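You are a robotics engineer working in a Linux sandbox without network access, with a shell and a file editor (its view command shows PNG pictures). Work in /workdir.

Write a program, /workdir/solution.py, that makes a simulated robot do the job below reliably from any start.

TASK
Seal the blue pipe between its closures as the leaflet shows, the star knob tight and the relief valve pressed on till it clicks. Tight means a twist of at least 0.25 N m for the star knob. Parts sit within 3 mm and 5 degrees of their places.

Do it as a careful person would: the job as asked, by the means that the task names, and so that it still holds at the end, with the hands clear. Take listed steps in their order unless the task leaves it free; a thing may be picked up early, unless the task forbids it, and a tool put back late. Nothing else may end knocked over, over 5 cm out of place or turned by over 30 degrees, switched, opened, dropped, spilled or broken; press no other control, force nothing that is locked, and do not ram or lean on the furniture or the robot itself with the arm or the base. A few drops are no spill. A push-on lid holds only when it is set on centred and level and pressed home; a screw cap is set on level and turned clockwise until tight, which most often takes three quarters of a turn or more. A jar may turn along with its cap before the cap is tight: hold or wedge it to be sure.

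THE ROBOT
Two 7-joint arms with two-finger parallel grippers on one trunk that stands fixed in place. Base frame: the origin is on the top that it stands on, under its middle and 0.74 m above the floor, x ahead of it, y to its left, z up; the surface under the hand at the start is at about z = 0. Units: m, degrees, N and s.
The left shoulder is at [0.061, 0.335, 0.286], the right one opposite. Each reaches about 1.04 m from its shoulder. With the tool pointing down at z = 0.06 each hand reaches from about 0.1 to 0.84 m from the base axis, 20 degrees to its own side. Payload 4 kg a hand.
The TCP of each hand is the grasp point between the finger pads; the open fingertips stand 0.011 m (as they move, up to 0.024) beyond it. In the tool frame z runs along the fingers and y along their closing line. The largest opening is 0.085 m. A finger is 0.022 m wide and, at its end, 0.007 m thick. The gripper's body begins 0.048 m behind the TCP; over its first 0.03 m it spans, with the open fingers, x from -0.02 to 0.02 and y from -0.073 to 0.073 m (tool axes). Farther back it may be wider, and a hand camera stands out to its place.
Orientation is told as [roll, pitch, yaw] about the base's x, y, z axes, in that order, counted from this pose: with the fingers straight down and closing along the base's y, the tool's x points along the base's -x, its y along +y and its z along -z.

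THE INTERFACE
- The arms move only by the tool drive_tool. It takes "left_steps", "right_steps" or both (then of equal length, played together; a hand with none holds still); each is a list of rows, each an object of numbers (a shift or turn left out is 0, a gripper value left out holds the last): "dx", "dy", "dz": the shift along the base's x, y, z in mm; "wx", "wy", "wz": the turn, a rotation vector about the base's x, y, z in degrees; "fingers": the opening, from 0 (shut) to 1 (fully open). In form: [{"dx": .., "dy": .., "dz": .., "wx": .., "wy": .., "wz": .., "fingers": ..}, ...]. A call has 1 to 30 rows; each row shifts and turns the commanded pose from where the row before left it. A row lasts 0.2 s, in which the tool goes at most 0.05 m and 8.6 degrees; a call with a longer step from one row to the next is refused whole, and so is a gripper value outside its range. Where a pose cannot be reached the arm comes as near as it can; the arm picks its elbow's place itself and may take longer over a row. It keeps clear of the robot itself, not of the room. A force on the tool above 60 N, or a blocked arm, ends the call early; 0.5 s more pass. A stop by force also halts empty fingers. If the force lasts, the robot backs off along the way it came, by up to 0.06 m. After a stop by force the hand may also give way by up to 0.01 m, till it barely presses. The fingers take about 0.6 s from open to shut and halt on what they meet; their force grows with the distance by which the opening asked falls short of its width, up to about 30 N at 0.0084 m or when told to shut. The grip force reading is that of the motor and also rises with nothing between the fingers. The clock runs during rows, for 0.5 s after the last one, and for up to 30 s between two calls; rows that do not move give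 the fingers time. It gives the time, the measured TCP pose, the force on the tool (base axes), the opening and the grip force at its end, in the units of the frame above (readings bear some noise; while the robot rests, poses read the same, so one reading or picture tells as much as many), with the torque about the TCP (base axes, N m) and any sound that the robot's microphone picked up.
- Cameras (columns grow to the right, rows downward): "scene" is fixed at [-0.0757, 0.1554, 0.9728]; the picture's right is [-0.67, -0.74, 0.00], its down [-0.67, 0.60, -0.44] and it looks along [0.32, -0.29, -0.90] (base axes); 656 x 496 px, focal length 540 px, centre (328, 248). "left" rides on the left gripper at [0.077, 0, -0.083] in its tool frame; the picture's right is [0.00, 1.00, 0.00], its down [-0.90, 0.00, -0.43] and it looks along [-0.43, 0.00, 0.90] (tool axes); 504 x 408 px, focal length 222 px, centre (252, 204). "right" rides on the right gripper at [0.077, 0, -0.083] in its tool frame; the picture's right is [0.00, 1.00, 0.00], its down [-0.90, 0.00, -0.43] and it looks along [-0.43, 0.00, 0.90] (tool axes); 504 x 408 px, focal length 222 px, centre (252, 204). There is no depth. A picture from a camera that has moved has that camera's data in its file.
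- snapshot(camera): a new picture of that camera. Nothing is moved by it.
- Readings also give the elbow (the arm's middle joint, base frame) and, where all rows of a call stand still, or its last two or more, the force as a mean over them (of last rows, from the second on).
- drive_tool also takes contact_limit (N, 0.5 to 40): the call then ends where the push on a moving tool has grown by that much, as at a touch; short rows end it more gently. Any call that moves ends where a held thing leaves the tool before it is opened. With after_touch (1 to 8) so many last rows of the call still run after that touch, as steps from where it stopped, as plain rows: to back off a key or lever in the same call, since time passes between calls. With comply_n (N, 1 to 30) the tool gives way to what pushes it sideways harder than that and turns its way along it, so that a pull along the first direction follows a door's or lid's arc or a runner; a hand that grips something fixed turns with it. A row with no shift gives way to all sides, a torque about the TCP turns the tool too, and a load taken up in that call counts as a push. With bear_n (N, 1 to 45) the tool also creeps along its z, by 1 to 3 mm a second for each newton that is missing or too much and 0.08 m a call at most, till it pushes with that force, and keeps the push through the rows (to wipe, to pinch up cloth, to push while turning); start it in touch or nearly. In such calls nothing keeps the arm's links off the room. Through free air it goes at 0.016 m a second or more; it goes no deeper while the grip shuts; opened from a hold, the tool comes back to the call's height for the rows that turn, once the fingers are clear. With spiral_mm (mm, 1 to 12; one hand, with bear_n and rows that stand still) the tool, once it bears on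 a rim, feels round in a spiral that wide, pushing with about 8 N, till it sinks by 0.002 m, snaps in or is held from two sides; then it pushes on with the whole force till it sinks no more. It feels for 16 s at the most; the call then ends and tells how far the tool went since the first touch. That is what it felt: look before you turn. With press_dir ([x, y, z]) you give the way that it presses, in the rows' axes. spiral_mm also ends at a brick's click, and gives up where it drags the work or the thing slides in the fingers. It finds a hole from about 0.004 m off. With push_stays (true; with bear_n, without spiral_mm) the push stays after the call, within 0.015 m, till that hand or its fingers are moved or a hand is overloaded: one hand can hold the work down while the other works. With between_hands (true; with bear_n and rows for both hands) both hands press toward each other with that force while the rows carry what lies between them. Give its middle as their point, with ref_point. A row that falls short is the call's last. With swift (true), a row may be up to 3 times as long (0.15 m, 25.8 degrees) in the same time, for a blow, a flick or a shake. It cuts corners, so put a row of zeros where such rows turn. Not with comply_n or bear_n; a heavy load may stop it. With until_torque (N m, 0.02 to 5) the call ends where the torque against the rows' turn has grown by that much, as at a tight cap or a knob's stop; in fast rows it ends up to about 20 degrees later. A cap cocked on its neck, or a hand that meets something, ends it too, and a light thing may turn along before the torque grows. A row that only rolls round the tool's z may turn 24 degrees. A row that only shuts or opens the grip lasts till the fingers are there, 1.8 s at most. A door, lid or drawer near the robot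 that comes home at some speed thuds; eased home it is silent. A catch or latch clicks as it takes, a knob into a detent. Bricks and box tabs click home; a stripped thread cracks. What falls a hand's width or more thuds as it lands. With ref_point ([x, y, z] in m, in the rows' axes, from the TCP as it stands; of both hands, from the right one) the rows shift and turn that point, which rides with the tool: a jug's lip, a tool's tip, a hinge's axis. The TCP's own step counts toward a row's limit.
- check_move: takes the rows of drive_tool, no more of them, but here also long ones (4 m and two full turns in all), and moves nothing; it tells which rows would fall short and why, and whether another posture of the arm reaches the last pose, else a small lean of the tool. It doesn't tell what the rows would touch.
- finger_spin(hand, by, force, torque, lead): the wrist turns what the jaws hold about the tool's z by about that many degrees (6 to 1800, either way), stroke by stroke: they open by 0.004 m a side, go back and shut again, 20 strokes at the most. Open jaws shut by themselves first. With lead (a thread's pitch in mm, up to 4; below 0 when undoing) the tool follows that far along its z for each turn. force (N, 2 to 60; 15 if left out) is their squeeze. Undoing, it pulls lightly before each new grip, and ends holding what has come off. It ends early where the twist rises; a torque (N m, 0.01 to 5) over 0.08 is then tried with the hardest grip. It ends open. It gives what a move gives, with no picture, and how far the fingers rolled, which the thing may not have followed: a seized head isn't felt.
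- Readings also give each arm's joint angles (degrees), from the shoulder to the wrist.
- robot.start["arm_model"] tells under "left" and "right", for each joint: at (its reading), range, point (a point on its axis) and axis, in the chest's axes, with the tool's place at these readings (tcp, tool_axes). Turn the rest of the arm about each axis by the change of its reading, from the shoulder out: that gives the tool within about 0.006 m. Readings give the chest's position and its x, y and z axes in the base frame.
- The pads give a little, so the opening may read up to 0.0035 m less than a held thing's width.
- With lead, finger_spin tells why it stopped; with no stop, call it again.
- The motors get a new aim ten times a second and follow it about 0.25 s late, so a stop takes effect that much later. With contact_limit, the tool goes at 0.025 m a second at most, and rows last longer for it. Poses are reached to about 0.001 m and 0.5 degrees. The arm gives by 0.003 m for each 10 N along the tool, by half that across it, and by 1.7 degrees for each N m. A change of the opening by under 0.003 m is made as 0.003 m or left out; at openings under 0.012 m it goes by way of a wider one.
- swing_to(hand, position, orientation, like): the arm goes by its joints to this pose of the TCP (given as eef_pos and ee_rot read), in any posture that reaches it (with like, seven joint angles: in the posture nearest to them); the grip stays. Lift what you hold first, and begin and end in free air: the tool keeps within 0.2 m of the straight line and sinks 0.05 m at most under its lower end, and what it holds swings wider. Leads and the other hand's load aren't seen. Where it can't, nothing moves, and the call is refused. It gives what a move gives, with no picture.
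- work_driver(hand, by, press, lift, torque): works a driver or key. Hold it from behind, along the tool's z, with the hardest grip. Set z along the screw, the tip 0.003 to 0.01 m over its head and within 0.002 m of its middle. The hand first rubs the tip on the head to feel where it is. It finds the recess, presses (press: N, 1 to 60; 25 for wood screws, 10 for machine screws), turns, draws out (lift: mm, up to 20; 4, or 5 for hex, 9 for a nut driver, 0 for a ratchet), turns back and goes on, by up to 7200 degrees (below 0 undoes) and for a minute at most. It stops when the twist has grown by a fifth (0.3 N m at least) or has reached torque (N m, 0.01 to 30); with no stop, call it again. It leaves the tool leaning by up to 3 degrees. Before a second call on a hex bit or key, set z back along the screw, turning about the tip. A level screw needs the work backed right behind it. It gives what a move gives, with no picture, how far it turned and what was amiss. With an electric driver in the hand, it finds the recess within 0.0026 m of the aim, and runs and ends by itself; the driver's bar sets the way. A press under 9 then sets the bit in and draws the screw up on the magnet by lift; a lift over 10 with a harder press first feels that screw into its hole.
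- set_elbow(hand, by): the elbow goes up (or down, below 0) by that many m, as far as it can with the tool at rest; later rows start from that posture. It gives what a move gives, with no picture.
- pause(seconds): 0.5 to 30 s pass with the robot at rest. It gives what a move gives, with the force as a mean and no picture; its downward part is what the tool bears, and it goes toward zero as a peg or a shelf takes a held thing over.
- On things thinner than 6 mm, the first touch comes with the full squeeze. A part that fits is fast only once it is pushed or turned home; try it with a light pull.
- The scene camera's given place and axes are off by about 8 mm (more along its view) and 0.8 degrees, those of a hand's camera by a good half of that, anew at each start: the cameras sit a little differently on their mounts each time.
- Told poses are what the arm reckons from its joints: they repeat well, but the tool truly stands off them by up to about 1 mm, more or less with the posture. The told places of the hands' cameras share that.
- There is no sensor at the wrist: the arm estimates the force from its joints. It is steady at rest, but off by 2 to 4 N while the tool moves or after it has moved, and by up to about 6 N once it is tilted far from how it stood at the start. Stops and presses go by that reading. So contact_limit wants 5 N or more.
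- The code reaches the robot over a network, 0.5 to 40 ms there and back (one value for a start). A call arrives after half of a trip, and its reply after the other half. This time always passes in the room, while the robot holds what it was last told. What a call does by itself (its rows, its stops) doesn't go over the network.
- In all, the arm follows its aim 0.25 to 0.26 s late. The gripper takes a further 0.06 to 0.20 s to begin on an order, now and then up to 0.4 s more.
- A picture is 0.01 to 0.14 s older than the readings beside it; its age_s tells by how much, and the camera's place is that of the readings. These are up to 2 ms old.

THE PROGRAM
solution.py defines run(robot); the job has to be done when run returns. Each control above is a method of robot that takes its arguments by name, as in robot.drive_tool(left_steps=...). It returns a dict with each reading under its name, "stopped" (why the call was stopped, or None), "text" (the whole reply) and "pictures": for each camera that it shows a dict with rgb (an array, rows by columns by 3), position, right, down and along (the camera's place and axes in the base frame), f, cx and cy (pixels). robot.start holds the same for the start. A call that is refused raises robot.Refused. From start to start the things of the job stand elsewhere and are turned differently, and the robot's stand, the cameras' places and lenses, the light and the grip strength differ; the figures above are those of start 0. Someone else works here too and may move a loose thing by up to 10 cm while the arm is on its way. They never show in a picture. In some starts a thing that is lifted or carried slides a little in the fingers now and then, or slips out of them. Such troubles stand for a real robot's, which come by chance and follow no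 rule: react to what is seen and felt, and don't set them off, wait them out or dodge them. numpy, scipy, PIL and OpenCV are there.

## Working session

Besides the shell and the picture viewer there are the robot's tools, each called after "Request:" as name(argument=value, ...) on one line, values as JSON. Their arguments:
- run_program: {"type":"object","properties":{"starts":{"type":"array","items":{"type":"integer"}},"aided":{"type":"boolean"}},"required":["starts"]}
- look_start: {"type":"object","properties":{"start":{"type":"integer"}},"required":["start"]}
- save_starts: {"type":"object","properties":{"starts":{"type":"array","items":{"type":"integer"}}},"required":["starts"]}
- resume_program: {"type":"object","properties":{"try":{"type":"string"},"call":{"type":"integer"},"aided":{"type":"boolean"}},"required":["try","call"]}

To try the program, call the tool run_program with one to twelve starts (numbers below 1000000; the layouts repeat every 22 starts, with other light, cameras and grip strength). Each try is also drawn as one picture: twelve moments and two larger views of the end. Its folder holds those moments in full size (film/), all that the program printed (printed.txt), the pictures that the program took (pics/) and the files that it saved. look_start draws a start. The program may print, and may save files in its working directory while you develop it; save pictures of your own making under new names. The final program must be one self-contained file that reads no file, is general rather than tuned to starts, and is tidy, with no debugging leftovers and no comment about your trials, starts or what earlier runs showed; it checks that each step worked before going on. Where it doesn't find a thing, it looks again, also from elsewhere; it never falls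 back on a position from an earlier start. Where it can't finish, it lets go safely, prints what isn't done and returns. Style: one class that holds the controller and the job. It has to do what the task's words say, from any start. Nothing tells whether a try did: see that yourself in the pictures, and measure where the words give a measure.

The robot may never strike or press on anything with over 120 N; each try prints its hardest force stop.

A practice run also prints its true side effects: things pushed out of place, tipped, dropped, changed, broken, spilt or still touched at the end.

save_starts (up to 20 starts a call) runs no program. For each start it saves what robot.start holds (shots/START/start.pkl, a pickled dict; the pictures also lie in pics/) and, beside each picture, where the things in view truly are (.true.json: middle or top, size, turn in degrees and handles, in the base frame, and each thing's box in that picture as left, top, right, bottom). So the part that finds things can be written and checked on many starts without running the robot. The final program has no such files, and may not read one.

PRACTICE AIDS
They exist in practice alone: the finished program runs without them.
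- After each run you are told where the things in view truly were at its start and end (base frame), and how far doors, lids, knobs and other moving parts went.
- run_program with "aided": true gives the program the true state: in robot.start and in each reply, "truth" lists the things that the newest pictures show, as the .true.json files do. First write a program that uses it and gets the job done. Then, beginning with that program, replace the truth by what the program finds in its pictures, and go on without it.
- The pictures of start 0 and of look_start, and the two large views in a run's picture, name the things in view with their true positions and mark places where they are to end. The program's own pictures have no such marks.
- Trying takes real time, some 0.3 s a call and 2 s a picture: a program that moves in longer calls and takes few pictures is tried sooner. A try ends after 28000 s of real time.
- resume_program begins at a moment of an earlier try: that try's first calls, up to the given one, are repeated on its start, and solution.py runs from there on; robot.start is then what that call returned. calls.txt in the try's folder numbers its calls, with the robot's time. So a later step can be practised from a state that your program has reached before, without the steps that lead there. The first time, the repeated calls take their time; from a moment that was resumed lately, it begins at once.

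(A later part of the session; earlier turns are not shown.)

```bash
cd /workdir && ls -la . dev runs && cat dev/core1.py
```

```text
.:
total 52
drwxr-xr-x  7 agent agent  4096 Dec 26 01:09 .
drwxr-xr-x 22 root  root   4096 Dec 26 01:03 ..
drwxr-xr-x  2 agent agent  4096 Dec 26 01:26 dev
drwxr-xr-x  2 agent agent  4096 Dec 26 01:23 pics
drwxr-xr-x  7 agent agent  4096 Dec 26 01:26 runs
drwxr-xr-x 42 agent agent  4096 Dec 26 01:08 shots
-rw-r--r--  1 agent agent 22249 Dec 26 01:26 solution.py
drwxr-xr-x  3 agent agent  4096 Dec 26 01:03 start0

dev:
total 80
drwxr-xr-x 2 agent agent  4096 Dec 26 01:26 .
drwxr-xr-x 7 agent agent  4096 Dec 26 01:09 ..
-rw-r--r-- 1 agent agent   656 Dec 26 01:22 S.npy
-rw-r--r-- 1 agent agent 15636 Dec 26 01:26 core1.py
-rw-r--r-- 1 agent agent  5357 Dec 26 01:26 exp1.py
-rw-r--r-- 1 agent agent  5755 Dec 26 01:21 fitgrip.py
-rw-r--r-- 1 agent agent  1256 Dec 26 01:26 job1.py
-rw-r--r-- 1 agent agent  1664 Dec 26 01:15 kin0.py
-rw-r--r-- 1 agent agent  1384 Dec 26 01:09 lib0.py
-rw-r--r-- 1 agent agent   987 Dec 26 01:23 m1.py
-rw-r--r-- 1 agent agent  1971 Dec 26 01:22 meas.py
-rw-r--r-- 1 agent agent   691 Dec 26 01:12 mont.py
-rw-r--r-- 1 agent agent  1108 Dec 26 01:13 ov.py
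-rw-r--r-- 1 agent agent   455 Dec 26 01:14 tri.py
-rw-r--r-- 1 agent agent   375 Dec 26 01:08 truth.py

runs:
total 28
drwxr-xr-x 7 agent agent 4096 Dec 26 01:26 .
drwxr-xr-x 7 agent agent 4096 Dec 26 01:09 ..
drwxr-xr-x 3 agent agent 4096 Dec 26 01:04 001_start0
drwxr-xr-x 4 agent agent 4096 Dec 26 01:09 004_start6
drwxr-xr-x 4 agent agent 4096 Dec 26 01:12 005_start6
drwxr-xr-x 4 agent agent 4096 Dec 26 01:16 006_start6
drwxr-xr-x 4 agent agent 4096 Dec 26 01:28 007_start6
from types import SimpleNamespace as Bag

import cv2
import numpy as np
from scipy.spatial.transform import Rotation

HANDS = ("left", "right")
UP = np.array([0.0, 0.0, 1.0])
FINGERS_DOWN = np.diag([-1.0, 1.0, -1.0])
FULL_OPENING = 0.085
TRUNK = [((0, 0, 0), (0, 0, 0.02), 0.06), ((-0.09, 0, 0.09), (0.055, 0, 0.09), 0.036),
         ((0, 0, 0.1), (-0.165, 0, 0.71), 0.03), ((-0.13, -0.07, 0.82), (-0.13, 0.07, 0.82), 0.09)]


class Setback(Exception):
    pass


def unit(v):
    return v / np.maximum(np.linalg.norm(v, axis=-1, keepdims=True), 1e-12)


def pointing(yaw, tilt, roll=0.0):
    angles = np.stack(np.broadcast_arrays(roll, tilt, yaw), -1)
    return Rotation.from_euler("xyz", angles, degrees=True).as_matrix() @ FINGERS_DOWN


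def from_segment(points, start, end):
    span = end - start
    share = np.clip(((points - start) * span).sum(-1) / (span * span).sum(-1), 0, 1)
    return np.linalg.norm(points - start - share[..., None] * span, axis=-1)


def fingertip(width):
    return 0.011 + 0.92 * (np.sqrt(0.0572 ** 2 - (width / 2 - 0.0047) ** 2) - 0.0429)


class Core:
    def __init__(self, robot):
        self.robot = robot
        self.state = robot.start
        self.arms = {hand: self.read_arm(hand) for hand in HANDS}
        self.random = np.random.default_rng(0)
        self.things = {}
        self.walls = []
        self.load = dict.fromkeys(HANDS)

    # Readings and kinematics

    def position(self, hand):
        return np.array(self.state[hand + "_eef_pos"])

    def rotation(self, hand):
        roll, pitch, yaw = self.state[hand + "_ee_rot"]
        return pointing(yaw, pitch, roll)

    def joints(self, hand):
        return np.radians(self.state[hand + "_joint angles"])

    def width(self, hand):
        return self.state[hand + "_grip_width"]

    def read_arm(self, hand):
        model, chest = self.state["arm_model"][hand], np.array(self.state["chest position"])
        arm = Bag(at=np.radians(model["at"]), points=model["point"] + chest, axes=unit(np.array(model["axis"])),
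                  tcp=model["tcp"] + chest, tool=Rotation.from_matrix(np.transpose(model["tool_axes"])).as_matrix())
        arm.low, arm.high = np.radians(model["range"]).T
        arm.cross = np.cross(np.eye(3), arm.axes[:, None])
        tcp, tool, points, axes = (x[0] for x in self.forward(arm, np.zeros((1, 7))))
        arm.shoulder = np.append(points[0, :2], points[1, 2])
        arm.lengths = np.diff([*points[1::2, 2], tcp[2]])
        arm.signs, arm.upright = np.sign(axes.sum(1)), tool
        return arm

    @staticmethod
    def forward(arm, joints):
        turn, shift = np.tile(np.eye(3), (len(joints), 1, 1)), np.zeros((len(joints), 3))
        points, axes = [], []
        for i, angle in enumerate((joints - arm.at).T[:, :, None, None]):
            points.append(turn @ arm.points[i] + shift)
            axes.append(turn @ arm.axes[i])
            cross = arm.cross[i]
            turn = turn @ (np.eye(3) + np.sin(angle) * cross + (1 - np.cos(angle)) * (cross @ cross))
            shift = points[-1] - turn @ arm.points[i]
        return turn @ arm.tcp + shift, turn @ arm.tool, np.stack(points, 1), np.stack(axes, 1)

    def converge(self, arm, joints, position, rotation, rounds):
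        for step in range(rounds + 1):
            tcp, tool, points, axes = self.forward(arm, joints)
            error = np.hstack([position - tcp, np.cross(tool, rotation, axis=-2).sum(-1) / 2])
            if step < rounds:
                rates = np.concatenate([np.cross(axes, tcp[:, None] - points), axes], 2)
                normal = rates.transpose(0, 2, 1) @ rates + 2e-5 * np.eye(6)
                joints = joints + np.clip((rates @ np.linalg.solve(normal, error[..., None]))[..., 0], -0.3, 0.3)
        room = np.minimum(joints - arm.low, arm.high - joints).min(1)
        return joints, np.where(np.linalg.norm(error, axis=1) < 1e-3, room, -1.0)

    def postures(self, arm, position, rotation, swivels=(0, -25, 25)):
        def euler(matrix, flip):
            sign = np.where(flip, -1.0, 1.0)
            return [np.arctan2(sign * matrix[:, 1, 2], sign * matrix[:, 0, 2]),
                    sign * np.arccos(np.clip(matrix[:, 2, 2], -1, 1)),
                    np.arctan2(sign * matrix[:, 2, 1], -sign * matrix[:, 2, 0])]

        upper, fore, hand = arm.lengths
        index, swivel, flip = (x.ravel() for x in np.meshgrid(np.arange(len(position)), np.radians(swivels), [0, 1]))
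        reach = position[index] - hand * rotation[index, :, 2] - arm.shoulder
        span, along = np.linalg.norm(reach, axis=1, keepdims=True), unit(reach)
        cosine = np.clip((upper ** 2 + span ** 2 - fore ** 2) / (2 * upper * span), -1, 1)
        above = unit(UP - along * along[:, 2:])
        outward = np.cos(swivel)[:, None] * above + np.sin(swivel)[:, None] * np.cross(along, above)
        first = cosine * along + np.sqrt(1 - cosine ** 2) * outward
        second, hinge = unit(reach - upper * first), np.cross(outward, along)
        shoulder, elbow = (np.stack([np.cross(hinge, link), hinge, link], 2) for link in (first, second))
        wrist = elbow.transpose(0, 2, 1) @ rotation[index] @ arm.upright.T
        bend = np.arccos(np.clip((first * second).sum(1), -1, 1))
        joints = arm.signs * np.stack([*euler(shoulder, shoulder[:, 2, 0] > 0), bend, *euler(wrist, flip)], 1)
        near = (bend > 0.3) & (np.abs(joints[:, 4]) < 2.4) & np.all((joints > arm.low) & (joints < arm.high), 1)
        index = index[near]
        joints, room = self.converge(arm, joints[near], position[index], rotation[index], 3)
        return joints[room > 0.06], index[room > 0.06]

    def track(self, arm, joints, shift):
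        position, rotation = self.forward(arm, joints)[:2]
        count = int(np.linalg.norm(shift, axis=-1).max(initial=0) / 0.025) + 1
        path, room = [joints], np.ones(len(joints))
        for step in range(1, count + 1):
            joints, left = self.converge(arm, joints, position + shift * step / count, rotation, 2)
            smooth = (np.abs(joints - path[-1]).max(1) < 0.35) & (joints[:, 3] > 0.3)
            room = np.minimum(room, np.where(smooth, left, -1))
            path.append(joints)
        return np.stack(path, 1), room

    # Clearance

    @staticmethod
    def hand_balls(width):
        tip, half = fingertip(width), width / 2
        pads = [(x, half + 0.0035, tip - back, 0.0045) for x in (-0.007, 0.007) for back in (0.004, 0.016, 0.03)]
        side = [(0, half + 0.007, tip - 0.024, 0.008), (0, half + 0.012, tip - 0.046, 0.016),
                (0, half + 0.016, tip - 0.064, 0.018), (0, 0.046, -0.075, 0.02), (0, 0.014, -0.068, 0.02),
                (0.05, 0.024, -0.172, 0.026)]
        middle = [(0.082, 0, -0.096, 0.02), (0.055, 0, -0.112, 0.012), (0.022, 0, -0.105, 0.017),
                  (-0.022, 0, -0.105, 0.017), (0, 0, -0.122, 0.042), (0, 0, -0.16, 0.043), (0, 0, -0.2, 0.043),
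                  (0, 0, -0.24, 0.043), (0, 0, -0.275, 0.048), (0, 0, -0.31, 0.054)]
        mirror = (1, -1, 1, 1)
        return np.vstack([pads, np.multiply(pads, mirror), side, np.multiply(side, mirror), middle])

    def balls(self, hand, joints, width, load=None):
        tcp, tool, points, _ = self.forward(self.arms[hand], joints)
        local = self.hand_balls(width) if load is None else np.vstack([self.hand_balls(width), load])
        share = np.linspace(0, 1, 8)[:-1, None]
        shoulder, elbow, wrist = (points[:, i, None] for i in (1, 3, 5))
        centres = np.concatenate([elbow + share * (shoulder - elbow), wrist + (1 - share) * (elbow - wrist),
                                  tcp[:, None] + local[:, :3] @ tool.transpose(0, 2, 1)], 1)
        radii = np.concatenate([np.full(7, 0.055), [0.06], np.full(6, 0.046), local[:, 3]])
        return centres, radii, points

    @staticmethod
    def distance(solid, points):
        local = (points - solid.centre) @ solid.axes
        if solid.kind == "wedge":
            return (local @ solid.faces[:, :3].T - solid.faces[:, 3]).max(-1)
        if solid.kind == "drum":
            local = np.stack([np.hypot(local[..., 0], local[..., 1]), local[..., 2]], -1)
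        beyond = np.abs(local) - solid.half
        return np.linalg.norm(np.maximum(beyond, 0), axis=-1) + np.minimum(beyond.max(-1), 0)

    def clearance(self, hand, joints, width, load=None, touching=(), without=(), other=True):
        centres, radii, points = self.balls(hand, joints, width, load)
        grips = np.zeros(len(radii), bool)
        grips[14:26] = grips[48:] = True
        grips[[26, 32]] = True
        gaps = np.where(grips & ("table" in touching), 1.0, centres[..., 2] - radii)
        for name, solids in self.things.items():
            for solid in solids if name not in without else ():
                gap = self.distance(solid, centres) - radii
                gaps = np.minimum(gaps, np.where(grips & (name in touching), 1.0, gap))
        for normal, offset in self.walls:
            gaps = np.minimum(gaps, offset - centres @ normal - radii)
        body = [from_segment(centres, np.array(a), np.array(b)) - radii - r for a, b, r in TRUNK]
        for name, arm in self.arms.items():
            skip = 9 if name == hand else 0
            body.append(from_segment(centres[:, skip:], arm.shoulder * (1, 1, 0), arm.shoulder) - radii[skip:] - 0.052)
        body.append(from_segment(centres[:, 13:], points[:, 1, None], points[:, 3, None]) - radii[13:] - 0.048)
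        if other:
            name = HANDS[hand == "left"]
            fixed, sizes, _ = self.balls(name, self.joints(name)[None], self.width(name))
            coarse = np.r_[0:14, 15, 21, 27, 33, 28, 34, 31, 37, 38, 42:48]
            gap = np.sqrt(np.maximum((centres ** 2).sum(-1)[..., None] + (fixed[0, coarse] ** 2).sum(-1)
                                     - 2 * centres @ fixed[0, coarse].T, 0)) - sizes[coarse]
            body.append(gap.min(-1) - radii - 0.02)
        return gaps.min(1), np.min([gap.min(1) for gap in body], 0)

    # Travel in free air

    def route(self, hand, goal):
        arm, start = self.arms[hand], self.joints(hand)

        def margins(joints):
            return np.stack(self.clearance(hand, joints, self.width(hand), self.load[hand]), 1)

        ends = np.array([start, goal])
        wanted, at_ends = np.array([0.035, 0.025]), margins(ends)

        def free_share(a, b):
            share = np.linspace(0, 1, int(np.abs((b - a) * LEVERS).sum() / 0.02) + 2)
            joints = a + share[:, None] * (b - a)
            away = np.abs((joints[:, None] - ends) * LEVERS).sum(2)
            needed = np.minimum(wanted, (at_ends - 0.004 + 0.04 * away[..., None]).min(1))
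            blocked = np.any(margins(joints) < needed, 1)
            return share[max(blocked.argmax() - 2, 0)] if blocked.any() else 1.0

        def grow(tree, target):
            parent = min(tree, key=lambda path: np.abs((path[-1] - target) * LEVERS).sum())
            share = free_share(parent[-1], target)
            if share > 0:
                tree.append(parent + [parent[-1] + share * (target - parent[-1])])
            return share

        trees = [[start]], [[goal]]
        joined = free_share(start, goal) == 1
        path = [start, goal]
        for attempt in range(400):
            if joined:
                break
            middle = start + self.random.random() * (goal - start)
            spread = np.array([0.7, 0.4, 0.5, 0.5, 0.5, 0.5, 0.8]) * min(0.4 + attempt / 60, 1.6)
            target = np.clip(middle + spread * self.random.normal(size=7), arm.low + 0.1, arm.high - 0.1)
            target[3] = max(target[3], 0.5)
            one, two = trees[attempt % 2], trees[1 - attempt % 2]
            if grow(one, target) > 0 and grow(two, one[-1][-1]) == 1:
                joined, path = True, trees[0][-1] + trees[1][-1][-2::-1]
        if not joined:
            return None
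        for _ in range(40 if len(path) > 2 else 0):
            i, j = sorted(self.random.choice(len(path) - 1, 2, replace=False))
            a, b = (path[k] + self.random.random() * (path[k + 1] - path[k]) for k in (i, j))
            if free_share(a, b) == 1:
                path = path[:i + 1] + [a, b] + path[j + 1:]
        short = [0]
        while short[-1] < len(path) - 1:
            last = short[-1]
            short.append(next(k for k in range(len(path) - 1, last, -1)
                              if k == last + 1 or free_share(path[last], path[k]) == 1))
        return [path[k] for k in short]

    def call(self, control, **arguments):
        self.state = getattr(self.robot, control)(**arguments)
        return self.state["stopped"]

    def swing(self, hand, start, goal):
        arm = self.arms[hand]
        tcp, tool = self.forward(arm, np.linspace(start, goal, 9))[:2]
        sags = tcp[:, 2].min() < min(tcp[0, 2], tcp[-1, 2]) - 0.02
        if sags or from_segment(tcp, tcp[0], tcp[-1] + 1e-6).max() > 0.08 or np.abs(goal - start).max() > 1.6:
            self.swing(hand, start, (start + goal) / 2)
            self.swing(hand, (start + goal) / 2, goal)
            return
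        angles = Rotation.from_matrix(tool[-1] @ FINGERS_DOWN).as_euler("xyz", degrees=True)
        stopped = self.call("swing_to", hand=hand, position=tcp[-1].tolist(), orientation=angles.tolist(),
                            like=np.degrees(goal).tolist())
        if stopped:
            raise Setback(stopped)

    def travel(self, hand, goal):
        path = self.route(hand, goal)
        if path is None:
            raise Setback("no free way for the %s arm" % hand)
        for start, end in zip(path, path[1:]):
            self.swing(hand, start, end)

    def make_way(self, hand, centres, radii):
        def gap(joints):
            own, sizes, _ = self.balls(hand, joints, self.width(hand))
            return np.array([(np.linalg.norm(one[:, None] - centres, axis=2) - radii - sizes[:, None]).min()
                             for one in own[:, 2:]] if False else
                            [(np.linalg.norm(one[:, None] - centres, axis=2) - radii - sizes[:, None]).min()
                             for one in own])

        arm, now = self.arms[hand], self.joints(hand)
        if gap(now[None])[0] > 0.07:
            return
        grid = np.meshgrid(np.radians(np.arange(-150, 151, 15)), np.radians([-15, 0, 20]), np.radians([45, 70, 95]))
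        turn, lean, bend = (x.ravel() for x in grid)
        joints = np.stack([turn, lean, 0 * turn, bend, 0 * turn, np.minimum(np.pi - lean - bend, 1.7),
                           np.full(len(turn), np.clip(now[6], -2.8, 2.8))], 1)
        room, body = self.clearance(hand, joints, self.width(hand))
        joints = joints[(room > 0.04) & (body > 0.03)]
        cost = np.abs((joints - now) * LEVERS).sum(1) - 15 * np.minimum(gap(joints), 0.12)
        self.travel(hand, joints[cost.argmin()])

    # Straight moves

    def drive(self, hand, position, rotation=None, step=0.03, **options):
        shift = 1000 * (position - self.position(hand))
        turn = np.zeros(3) if rotation is None else Rotation.from_matrix(
            rotation @ self.rotation(hand).T).as_rotvec(degrees=True)
        count = min(30, int(max(np.linalg.norm(shift) / (1000 * step), np.linalg.norm(turn) / 6)) + 1)
        row = dict(zip(("dx", "dy", "dz", "wx", "wy", "wz"), (np.append(shift, turn) / count).tolist()))
        return self.call("drive_tool", **{hand + "_steps": [row] * count}, **options)

    def grip(self, hand, width):
        return self.call("drive_tool", **{hand + "_steps": [{"fingers": min(width / FULL_OPENING, 1.0)}]})


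LEVERS = np.array([0.5, 0.55, 0.4, 0.45, 0.25, 0.3, 0.08])
```

```bash
cd /workdir && cat dev/exp1.py dev/job1.py && cat dev/fitgrip.py dev/meas.py dev/truth.py dev/tri.py dev/mont.py
```

```text
import time
def frame(axis):
    a=unit(np.array(axis,float)); x=unit(np.cross([0.3,0.9,0.1],a)); return np.c_[x,np.cross(a,x),a]
def drum(foot,r,z0,z1,axis=UP): return Bag(kind='drum',centre=np.array(foot)+np.array(axis)*(z0+z1)/2,axes=frame(axis),half=np.array([r,(z1-z0)/2]))
def zrot(d): return Rotation.from_euler('z',d,degrees=True).as_matrix()
SIZE={'low':(.02,.016),'core':(.0105,.114),'pipe':(.02,.12),'up':(.02,.016),'top':(.026,.02),'knob':(.019,.023),'valve':(.011,.04)}
class Exp(Core):
    def setup(s,T):
        s.foot={}
        for n,(x,y,yaw) in T.items():
            p=np.array([x,y,0.008 if n=='core' else 0])
            if n=='base':
                R=zrot(yaw); s.rod=p-0.025*R[:,0]; s.nip=p+0.05*R[:,0]
                s.things['base']=[Bag(kind='box',centre=p+[0,0,.01],axes=R,half=np.array([.08,.045,.01])),drum(s.nip,.01,0,.038)]
                s.things['rod']=[drum(s.rod,.004,0,.187)]
            elif n=='leaf':
                F=np.array([[1,0,0,.21],[-1,0,0,.21],[0,1,0,.0965],[0,-.81,.59,.81*.0965],[0,0,1,.265]])
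                s.things[n]=[Bag(kind='wedge',centre=p,axes=zrot(yaw),faces=F)]
            else:
                s.foot[n]=p; s.things[n]=[drum(p,SIZE[n][0],0,SIZE[n][1])]
        s.things['peg']=[drum(s.foot['core']*[1,1,0],.03,0,.008)]
    def anchor(s,tilt,w,low,deep=0):
        ax=-0.008*np.clip(tilt/20,-1,1)*(deep==0); t=np.radians(tilt)
        a=np.array([ax,0,fingertip(w)-deep]); R=pointing(0,tilt)
        lowest=min((R@[x,0,fingertip(w)])[2] for x in(-.011,.011))
        return a,low+(R@a)[2]-lowest
    def spots(s,hand,point,a,tilt,rise,w,touch,without=(),load=None):
        arm=s.arms[hand]; R=pointing(np.arange(0,360,15.),tilt); P=point-R@a
        q,i=s.postures(arm,P,R)
        if not len(q): return None
        path,room=s.track(arm,q,UP*rise)
        c,b=s.clearance(hand,path.reshape(-1,7),w,None,touch,without,other=False)
        c=c.reshape(len(q),-1).min(1);b=b.reshape(len(q),-1).min(1)
        sc=np.minimum(c,.025)*40+np.minimum(b,.04)*25+np.minimum(room,.3)*3
        sc[(c<.003)|(b<.01)|(room<.05)]=-9
        return Bag(path=path,P=P[i],R=R[i],sc=sc,c=c,b=b,room=room)
    def plan(s,n,goal,top,tilts,w,low,deep=0,hands=HANDS):
        best=None
        for hand in hands:
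            for tilt in tilts:
                a,h=s.anchor(tilt,w,low,deep)
                A=s.spots(hand,s.foot[n]+UP*h,a,tilt,.07,w+.018,('table',n,'peg'))
                B=s.spots(hand,goal+UP*h,a,tilt,top+.03-goal[2],w+.012,('base','rod','stack'),(n,))
                if A is None or B is None: continue
                tot=np.minimum(A.sc[:,None],B.sc[None])*2+A.sc[:,None]+B.sc[None]-.02*abs(tilt)-.1*np.abs(A.path[:,None,-1]-B.path[None,:,-1]).sum(2)-.1*np.abs(A.path[:,-1]-s.joints(hand)).sum(1)[:,None]
                i,j=np.unravel_index(tot.argmax(),tot.shape)
                if best is None or tot[i,j]>best.tot: best=Bag(tot=tot[i,j],hand=hand,tilt=tilt,a=a,h=h,A=A,B=B,i=i,j=j,w=w,n=n)
        b=best; print('plan',n,b.hand,b.tilt,'tot',b.tot,'pick',b.A.c[b.i],b.A.b[b.i],np.degrees(b.A.path[b.i,0]),'place',b.B.c[b.j],b.B.b[b.j],np.degrees(b.B.path[b.j,0]))
        return b
    def show(s,tag,hand,*names):
        st=s.state; snd=[l for l in st['text'].split('\n') if not any(l.startswith(k) for k in('left_','right_','chest','time_s','left joints','right joints'))]
        print(tag,'t',st['time_s'],st[hand+'_eef_pos'],st[hand+'_ee_rot'],'F',st[hand+'_contact_force'],'T',st[hand+'_wrist_torque'],'w',st[hand+'_grip_width'],st[hand+'_grip_force'],snd)
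    def truth(s,hand,*names):
        r=s.robot.snapshot(camera=hand)
        print('   truth',[(t['name'],t['centre'],t['yaw'],t['tilt'],t['foot_top_z']) for t in r['truth'] if t['name'] in names])
    def settle(s,hand,P,R,n=3):
        for k in range(n):
            e=np.linalg.norm(P-s.position(hand)); w=np.degrees(Rotation.from_matrix(R@s.rotation(hand).T).magnitude())
            if e<.0004 and w<.2: break
            s.drive(hand,P,R)
        print('   settled',k,(s.position(hand)-P)*1000,Rotation.from_matrix(s.rotation(hand)@R.T).as_rotvec(degrees=True))
    def pick(s,b):
        hand=b.hand; c,r,_=s.balls(hand,np.vstack([b.A.path[b.i,[0,-1]],b.B.path[b.j,[0,-1]]]),b.w)
        s.make_way(HANDS[hand=='left'],c.reshape(-1,3),np.tile(r,4))
        s.grip(hand,b.w+.018); s.travel(hand,b.A.path[b.i,-1]); s.show('hover',hand)
        P,R=b.A.P[b.i],b.A.R[b.i]
        s.drive(hand,P+UP*.01,R); s.settle(hand,P,R); s.grip(hand,0); s.show('grip',hand)
        b.off=s.rotation(hand).T@(s.foot[b.n]-s.position(hand)); b.off[1]=0; b.axis=s.rotation(hand)[2].copy(); 
        b.off[1]=-b.axis[1]*(b.h)
        s.drive(hand,P+UP*.07,R); s.show('lift',hand)
        r,H=SIZE[b.n]; s.load[hand]=np.array([[*(b.off+b.axis*z),r] for z in np.arange(min(H/2,r),H,.02)]); del s.things[b.n]
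        s.travel(hand,b.B.path[b.j,-1]); s.show('over',hand)
        R=b.B.R[b.j]; b.R=Rotation.from_rotvec(np.cross(R@b.axis,UP)).as_matrix()@R
    def at(s,b,p): return np.array(p)-b.R@b.off
    def drop(s,b,back):
        s.grip(b.hand,b.w+.012); s.load[b.hand]=None; s.drive(b.hand,s.position(b.hand)+UP*back,b.R); s.show('back',b.hand)
T6=dict(base=(.193,.079,-68),low=(.04,.133,0),core=(.246,.294,0),pipe=(.233,.401,0),up=(.145,-.093,0),top=(.13,-.168,0),knob=(.242,-.108,0),valve=(.335,-.104,68),leaf=(.471,.124,-89))
def run(robot):
    np.set_printoptions(precision=3,suppress=True,linewidth=200)
    s=Exp(robot); s.setup(T6); s.rod=np.array([.1836,.1018,0])
    def stack(n,name,z,tilts,w,low,deep=0,press=12):
        b=s.plan(n,s.rod+UP*z,.187,tilts,w,low,deep); s.pick(b); h=b.hand
        s.settle(h,s.at(b,s.rod+UP*.192),b.R); s.truth(h,name)
        s.drive(h,s.at(b,s.rod+UP*.175),b.R,contact_limit=8); s.show('in',h)
        if z<.16: s.drive(h,s.at(b,s.rod+UP*(z+.02)),b.R,contact_limit=8); s.show('down',h); s.settle(h,s.at(b,s.rod+UP*(z+.018)),b.R)
        s.drive(h,s.at(b,s.rod+UP*(z-.01)),b.R,step=.002,contact_limit=press); s.show('seat',h); print('   foot z',s.position(h)+s.rotation(h)@b.off)
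        s.truth(h,name,'bottom closure')
        return b
    for n,name,z,tilts,w,low,deep in [('low','pipe seal',.017,[-30],.032,.0075,0),('core','filler core',.017,[-30,-20,0],.021,.098,.008),('pipe','test pipe',.023,[0,-15,15],.04,.1,.008),
          ('up','pipe seal',.133,[0,-15,15,-30],.04,.0105,0),('top','top closure',.145,[0,-15,15,-30],.052,.005,0)]:
        b=stack(n,name,z,tilts,w,low,deep); s.drop(b,max(.21-z-low,.05)); s.truth(b.hand,name,'bottom closure')
        s.things.setdefault('stack',[]).append(drum(s.rod,SIZE[n][0],z,z+SIZE[n][1]))
import numpy as np,cv2,glob,pickle
from truth import *
from scipy.spatial.transform import Rotation as Rot
from scipy.ndimage import map_coordinates
from scipy.optimize import least_squares
np.set_printoptions(precision=4,suppress=True,linewidth=200)
C0=np.array([0.0769,0,-0.0828]); a=np.radians(25.51)
A0=np.array([[0,1,0],[-np.cos(a),0,-np.sin(a)],[-np.sin(a),0,np.cos(a)]])
F=222.3; PP=np.array([251.5,203.5])
def proj(P,d):
    A=Rot.from_rotvec(d[3:6]).as_matrix()@A0
    X=(P-C0-d[:3])@A.T
    return X[...,:2]/X[...,2:]*F+PP
def back(uv,axis,val,d):
    A=Rot.from_rotvec(d[3:6]).as_matrix()@A0
    r=np.r_[(np.array(uv)-PP)/F,1]@A; o=C0+d[:3]
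    return o+r*(val-o[axis])/r[axis]
def px(x,y): return (x/3.8-.5,y/3.8-.5+220)
def pts(S,n=8):
    S=np.concatenate([S,S[:,::-1]*[1,-1,1]]); t=np.linspace(0,1,n)[None,:,None]
    return (S[:,:1]*(1-t)+S[:,1:]*t).reshape(-1,3),np.repeat(S[:,1]-S[:,0],n,0)
def normals(P,T,d):
    u=proj(P,d); t=proj(P+T*1e-3,d)-u; t/=np.linalg.norm(t,axis=1)[:,None]
    return u,np.c_[t[:,1],-t[:,0]]
def edges(g,u,n,reach):
    s=np.arange(-reach-1,reach+1.01,0.25); t=np.c_[-n[:,1],n[:,0]]
    prof=0
    for k in(-1,0,1):
        p=u[:,None]+n[:,None]*s[None,:,None]+k*t[:,None]
        prof=prof+map_coordinates(g,[p[...,1],p[...,0]],order=1,mode='nearest')/3
    D=prof[:,8:]-prof[:,:-8]; s=s[4:-4]; i=np.clip(D.argmax(1),3,len(s)-4); r=np.arange(len(u))
    W=np.stack([np.maximum(D[r,i+k]-0.6*D[r,i],0) for k in range(-3,4)],1)+1e-9
    off=s[i]+(W@np.arange(-3,4))*0.25/W.sum(1)
    ok=(D[r,i]>22)&(u[:,1]<404)&(u[:,0]>3)&(u[:,0]<500)
    return u+n*off[:,None],ok
def fit(g,S):
    P,T=pts(S); u,n=normals(P,T,np.zeros(6))
    b=cv2.GaussianBlur(np.log(g+20),(0,0),1.5); gx=cv2.Sobel(b,cv2.CV_32F,1,0);gy=cv2.Sobel(b,cv2.CV_32F,0,1)
    ax=np.arange(-0.012,0.0121,0.001); G=np.stack(np.meshgrid(ax,ax,ax),-1).reshape(-1,1,3)
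    X=(P[::2]-C0-G)@A0.T; U=np.rint(X[...,:2]/X[...,2:]*F+PP).astype(int); U[...,0]=U[...,0].clip(0,503);U[...,1]=U[...,1].clip(0,407)
    sc=np.clip(gx[U[...,1],U[...,0]]*n[::2,0]+gy[U[...,1],U[...,0]]*n[::2,1],0,1).sum(1)
    d=np.r_[G[sc.argmax(),0],0,0,0,0]
    for reach in(5,4,3,2):
        u,n=normals(P,T,d); e,ok=edges(g,u,n,reach)
        f=lambda d:np.r_[(((proj(P,d)-e)*n).sum(1)+d[6])[ok],d[3:6]/0.03]
        d=least_squares(f,d,loss='cauchy',f_scale=reach*0.2,x_scale=[1e-3]*3+[1e-2]*3+[1]).x
    return d,e,n,ok,f(d)[:-3]
if __name__=='__main__':
    known=np.array([(0.011,0.0426,-0.0265),(-0.011,0.0426,-0.0265),(0.011,-0.0426,-0.0265),(-0.011,-0.0426,-0.0265)])
    U=np.array([px(1441,287),px(1376,440),px(471,287),px(528,440)])
    d=least_squares(lambda d:np.r_[(proj(known,d)-U).ravel(),d[3:]/0.003],np.zeros(6)).x; print(d)
    segs=[((1272,215),(1368,420),1,.0426),((1280,88),(1266,155),1,.0426),((1290,69),(1336,69),0,.009),((1445,158),(1528,277),0,.0075),
      ((1422,488),(1365,655),0,.015),((1075,565),(1172,565),2,-.048),((968,595),(1052,571),0,.0108),((1181,572),(1186,598),2,-.048),((1205,611),(1270,642),0,.0195),((1662,366),(1745,383),0,.013),((1275,645),(1325,686),0,.0195)]
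    g=cv2.imread('../runs/005_start6/pics/010_right.png').astype(np.float32).mean(2)
    S=[]
    for p,q,ax,v in segs:
        s=np.array([back(px(*p),ax,v,d),back(px(*q),ax,v,d)])
        P=s.mean(0)[None];u,n=normals(P,(s[1]-s[0])[None],d)
        o=(u+3*n)[0];i=(u-3*n)[0]
        if g[int(o[1]),int(o[0])]<g[int(i[1]),int(i[0])]: s=s[::-1]
        S.append(s)
    S=np.array(S); S0=S.copy(); dref=d.copy(); U0=proj(S0,dref); T0=U0[:,1]-U0[:,0]; T0/=np.linalg.norm(T0,axis=1)[:,None]
    fs=sorted(glob.glob('../shots/*/pics/000_left.png')+glob.glob('../shots/*/pics/000_right.png'))
    G=[cv2.imread(f).astype(np.float32).mean(2) for f in fs]
    for it in range(4):
        if it: dref=fit(g,S)[0][:6]
        R=[fit(g,S) for g in G]
        print('median abs',np.round([np.median(np.abs(r[4])) for r in R],2)[:30])
        R=[r for r in R if np.median(np.abs(r[4]))<(0.6 if it==0 else 0.3) and r[3].sum()>110]; print(len(R))
        def f(x):
            S=x[:S0.size].reshape(S0.shape); D=x[S0.size:].reshape(-1,7); P,T=pts(S)
            out=[(((proj(P,d)-r[1])*r[2]).sum(1)+d[6])[r[3]] for d,r in zip(D,R)]
            return np.concatenate(out+[(D/[.03,.03,.03,.06,.06,.06,1]).ravel(),((S-S0)/0.01).ravel(),3*((proj(S,dref)-U0)*T0[:,None]).sum(2).ravel(),(S[:2,:,1].ravel()-.0426)/1e-4,(S[0,:,0]+.011)/1e-4])
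        x=np.r_[S.ravel(),np.concatenate([r[0] for r in R])]
        from scipy.sparse import lil_matrix
        for k in range(3):
            r0=f(x); J=np.zeros((len(r0),len(x)))
            for j in range(S0.size):
                y=x.copy();y[j]+=1e-6;J[:,j]=(f(y)-r0)/1e-6
            own=np.concatenate([np.full(r[3].sum(),i) for i,r in enumerate(R)]+[np.repeat(np.arange(len(R)),7)])
            for j in range(7):
                y=x.copy();y[S0.size+j::7]+=1e-6;dd=(f(y)-r0)/1e-6
                J[np.arange(len(own)),S0.size+own*7+j]=dd[:len(own)]
            w=np.ones(len(r0)); m=len(own)-7*len(R); w[:m]=1/(1+(r0[:m]/0.3)**2)
            x=x-np.linalg.solve(J.T@(J*w[:,None]),J.T@(w*r0))
        S=x[:S0.size].reshape(S0.shape); D=x[S0.size:].reshape(-1,7)
        print('mean',D.mean(0),'std',D.std(0),np.median(np.abs(f(x)[:m])))
    print((S*1000).reshape(-1,6).round(2)); np.save('S.npy',S)

    ims=[]
    for f in fs[:8]:
        im=cv2.imread(f); d,e,n,ok,r=fit(im.astype(np.float32).mean(2),S); P,T=pts(S); u=proj(P,d)
        im=cv2.resize((255*(im[220:]/255.)**.6).astype(np.uint8),None,fx=2,fy=2)
        for p,o in zip(u,ok): cv2.circle(im,(int(p[0]*2+1),int((p[1]-220)*2+1)),1,(0,255,0) if o else (0,0,255),-1)
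        ims.append(im)
    cv2.imwrite('../pics/t.png',np.vstack([np.hstack(ims[i:i+2]) for i in range(0,8,2)]))
import numpy as np,cv2,json,glob
import fitgrip as fg
from tri import *
from scipy.spatial.transform import Rotation as Rot
S=np.load('/workdir/dev/S.npy')+[0,0,0.0015]
_cal={}
def cal(run,h):
    if (run,h) not in _cal:
        D=[]
        for f in sorted(glob.glob(f'/workdir/runs/{run}/pics/*_{h}.png'))[:8]:
            d,e,n,ok,r=fg.fit(cv2.imread(f).astype(np.float32).mean(2),S)
            if ok.sum()>120 and np.median(np.abs(r))<0.2: D.append(d)
        print(h,len(D),np.median(D,0)*1000,np.std(D,0)*1000); _cal[run,h]=np.median(D,0)
    return _cal[run,h]
def cam(run,name):
    c=json.load(open(f'/workdir/runs/{run}/pics/{name}.json')); h=name.split('_')[1]
    c['rgb']=cv2.imread(f'/workdir/runs/{run}/pics/{name}.png')[...,::-1]
    c['cx']-=.5;c['cy']-=.5
    if h=='scene': return c
    d=cal(run,h); A=np.array([c['right'],c['down'],c['along']]); T=A.T@fg.A0
    c['position']=np.array(c['position'])+T@d[:3]
    c['right'],c['down'],c['along']=Rot.from_rotvec(d[3:6]).as_matrix()@A
    return c
def proj(c,P):
    P=np.atleast_2d(P)-np.array(c['position']); z=P@np.array(c['along'])
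    return np.c_[c['cx']+c['f']*(P@np.array(c['right']))/z, c['cy']+c['f']*(P@np.array(c['down']))/z]
def crop(c,centre,half,circles=(),size=480,gamma=0.6,axis=(0,0,1)):
    centre=np.array(centre); u=proj(c,centre)[0]; k=size/(2*half*c['f']/((centre-c['position'])@c['along']))
    M=np.array([[k,0,size/2-k*u[0]],[0,k,size/2-k*u[1]]])
    im=cv2.warpAffine((255*(c['rgb']/255.)**gamma).astype(np.uint8),M,(size,size),flags=cv2.INTER_CUBIC)
    t=np.linspace(0,2*np.pi,48)
    for p,r in circles:
        for q in proj(c,np.array(p)+r*np.c_[np.cos(t),np.sin(t),0*t]):
            cv2.circle(im,tuple(int(round(x)) for x in (q-u)*k+size/2),1,(0,255,0),-1)
    return im
def sheet(ims,cols=4,out='/workdir/pics/t.png'):
    while len(ims)%cols: ims.append(ims[0]*0)
    cv2.imwrite(out,np.vstack([np.hstack(ims[i:i+cols]) for i in range(0,len(ims),cols)])[...,::-1])
import json,pickle
def truth(s):
    seen={}
    for c in ['scene','left','right']:
        try: d=json.load(open(f'/workdir/shots/{s}/pics/000_{c}.true.json'))
        except: continue
        for t in d['things']:
            seen[(t['name'],tuple(t['centre']))]=t
    return list(seen.values())
def start(s): return pickle.load(open(f'/workdir/shots/{s}/start.pkl','rb'))
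import numpy as np
def ray(c,u,v):
    d=np.array(c['along'])+np.array(c['right'])*(u-c['cx'])/c['f']+np.array(c['down'])*(v-c['cy'])/c['f']
    return np.array(c['position']),d/np.linalg.norm(d)
def tri(obs):
    A=np.zeros((3,3));b=np.zeros(3)
    for c,u,v in obs:
        o,d=ray(c,u,v);M=np.eye(3)-np.outer(d,d);A+=M;b+=M@o
    p=np.linalg.solve(A,b)
    return p,[round(float(np.linalg.norm(np.cross(p-ray(*x)[0],ray(*x)[1])))*1000,1) for x in obs]
import sys,glob
from PIL import Image,ImageDraw
def mont(fs,out,cols=4,scale=1.0,crop=None):
    ims=[Image.open(f).convert('RGB') for f in fs]
    if crop: ims=[i.crop(crop) for i in ims]
    w=int(max(i.size[0] for i in ims)*scale);h=int(max(i.size[1] for i in ims)*scale)
    W=Image.new('RGB',(w*cols,h*((len(ims)+cols-1)//cols)))
    for i,(im,f) in enumerate(zip(ims,fs)):
        im=im.resize((int(im.size[0]*scale),int(im.size[1]*scale)),Image.LANCZOS)
        ImageDraw.Draw(im).text((3,3),f.split('/')[-1],fill=(255,0,255))
        W.paste(im,((i%cols)*w,(i//cols)*h))
    W.save(out)
if __name__=='__main__':
    mont(sys.argv[4:],sys.argv[1],int(sys.argv[2]),float(sys.argv[3]))
```

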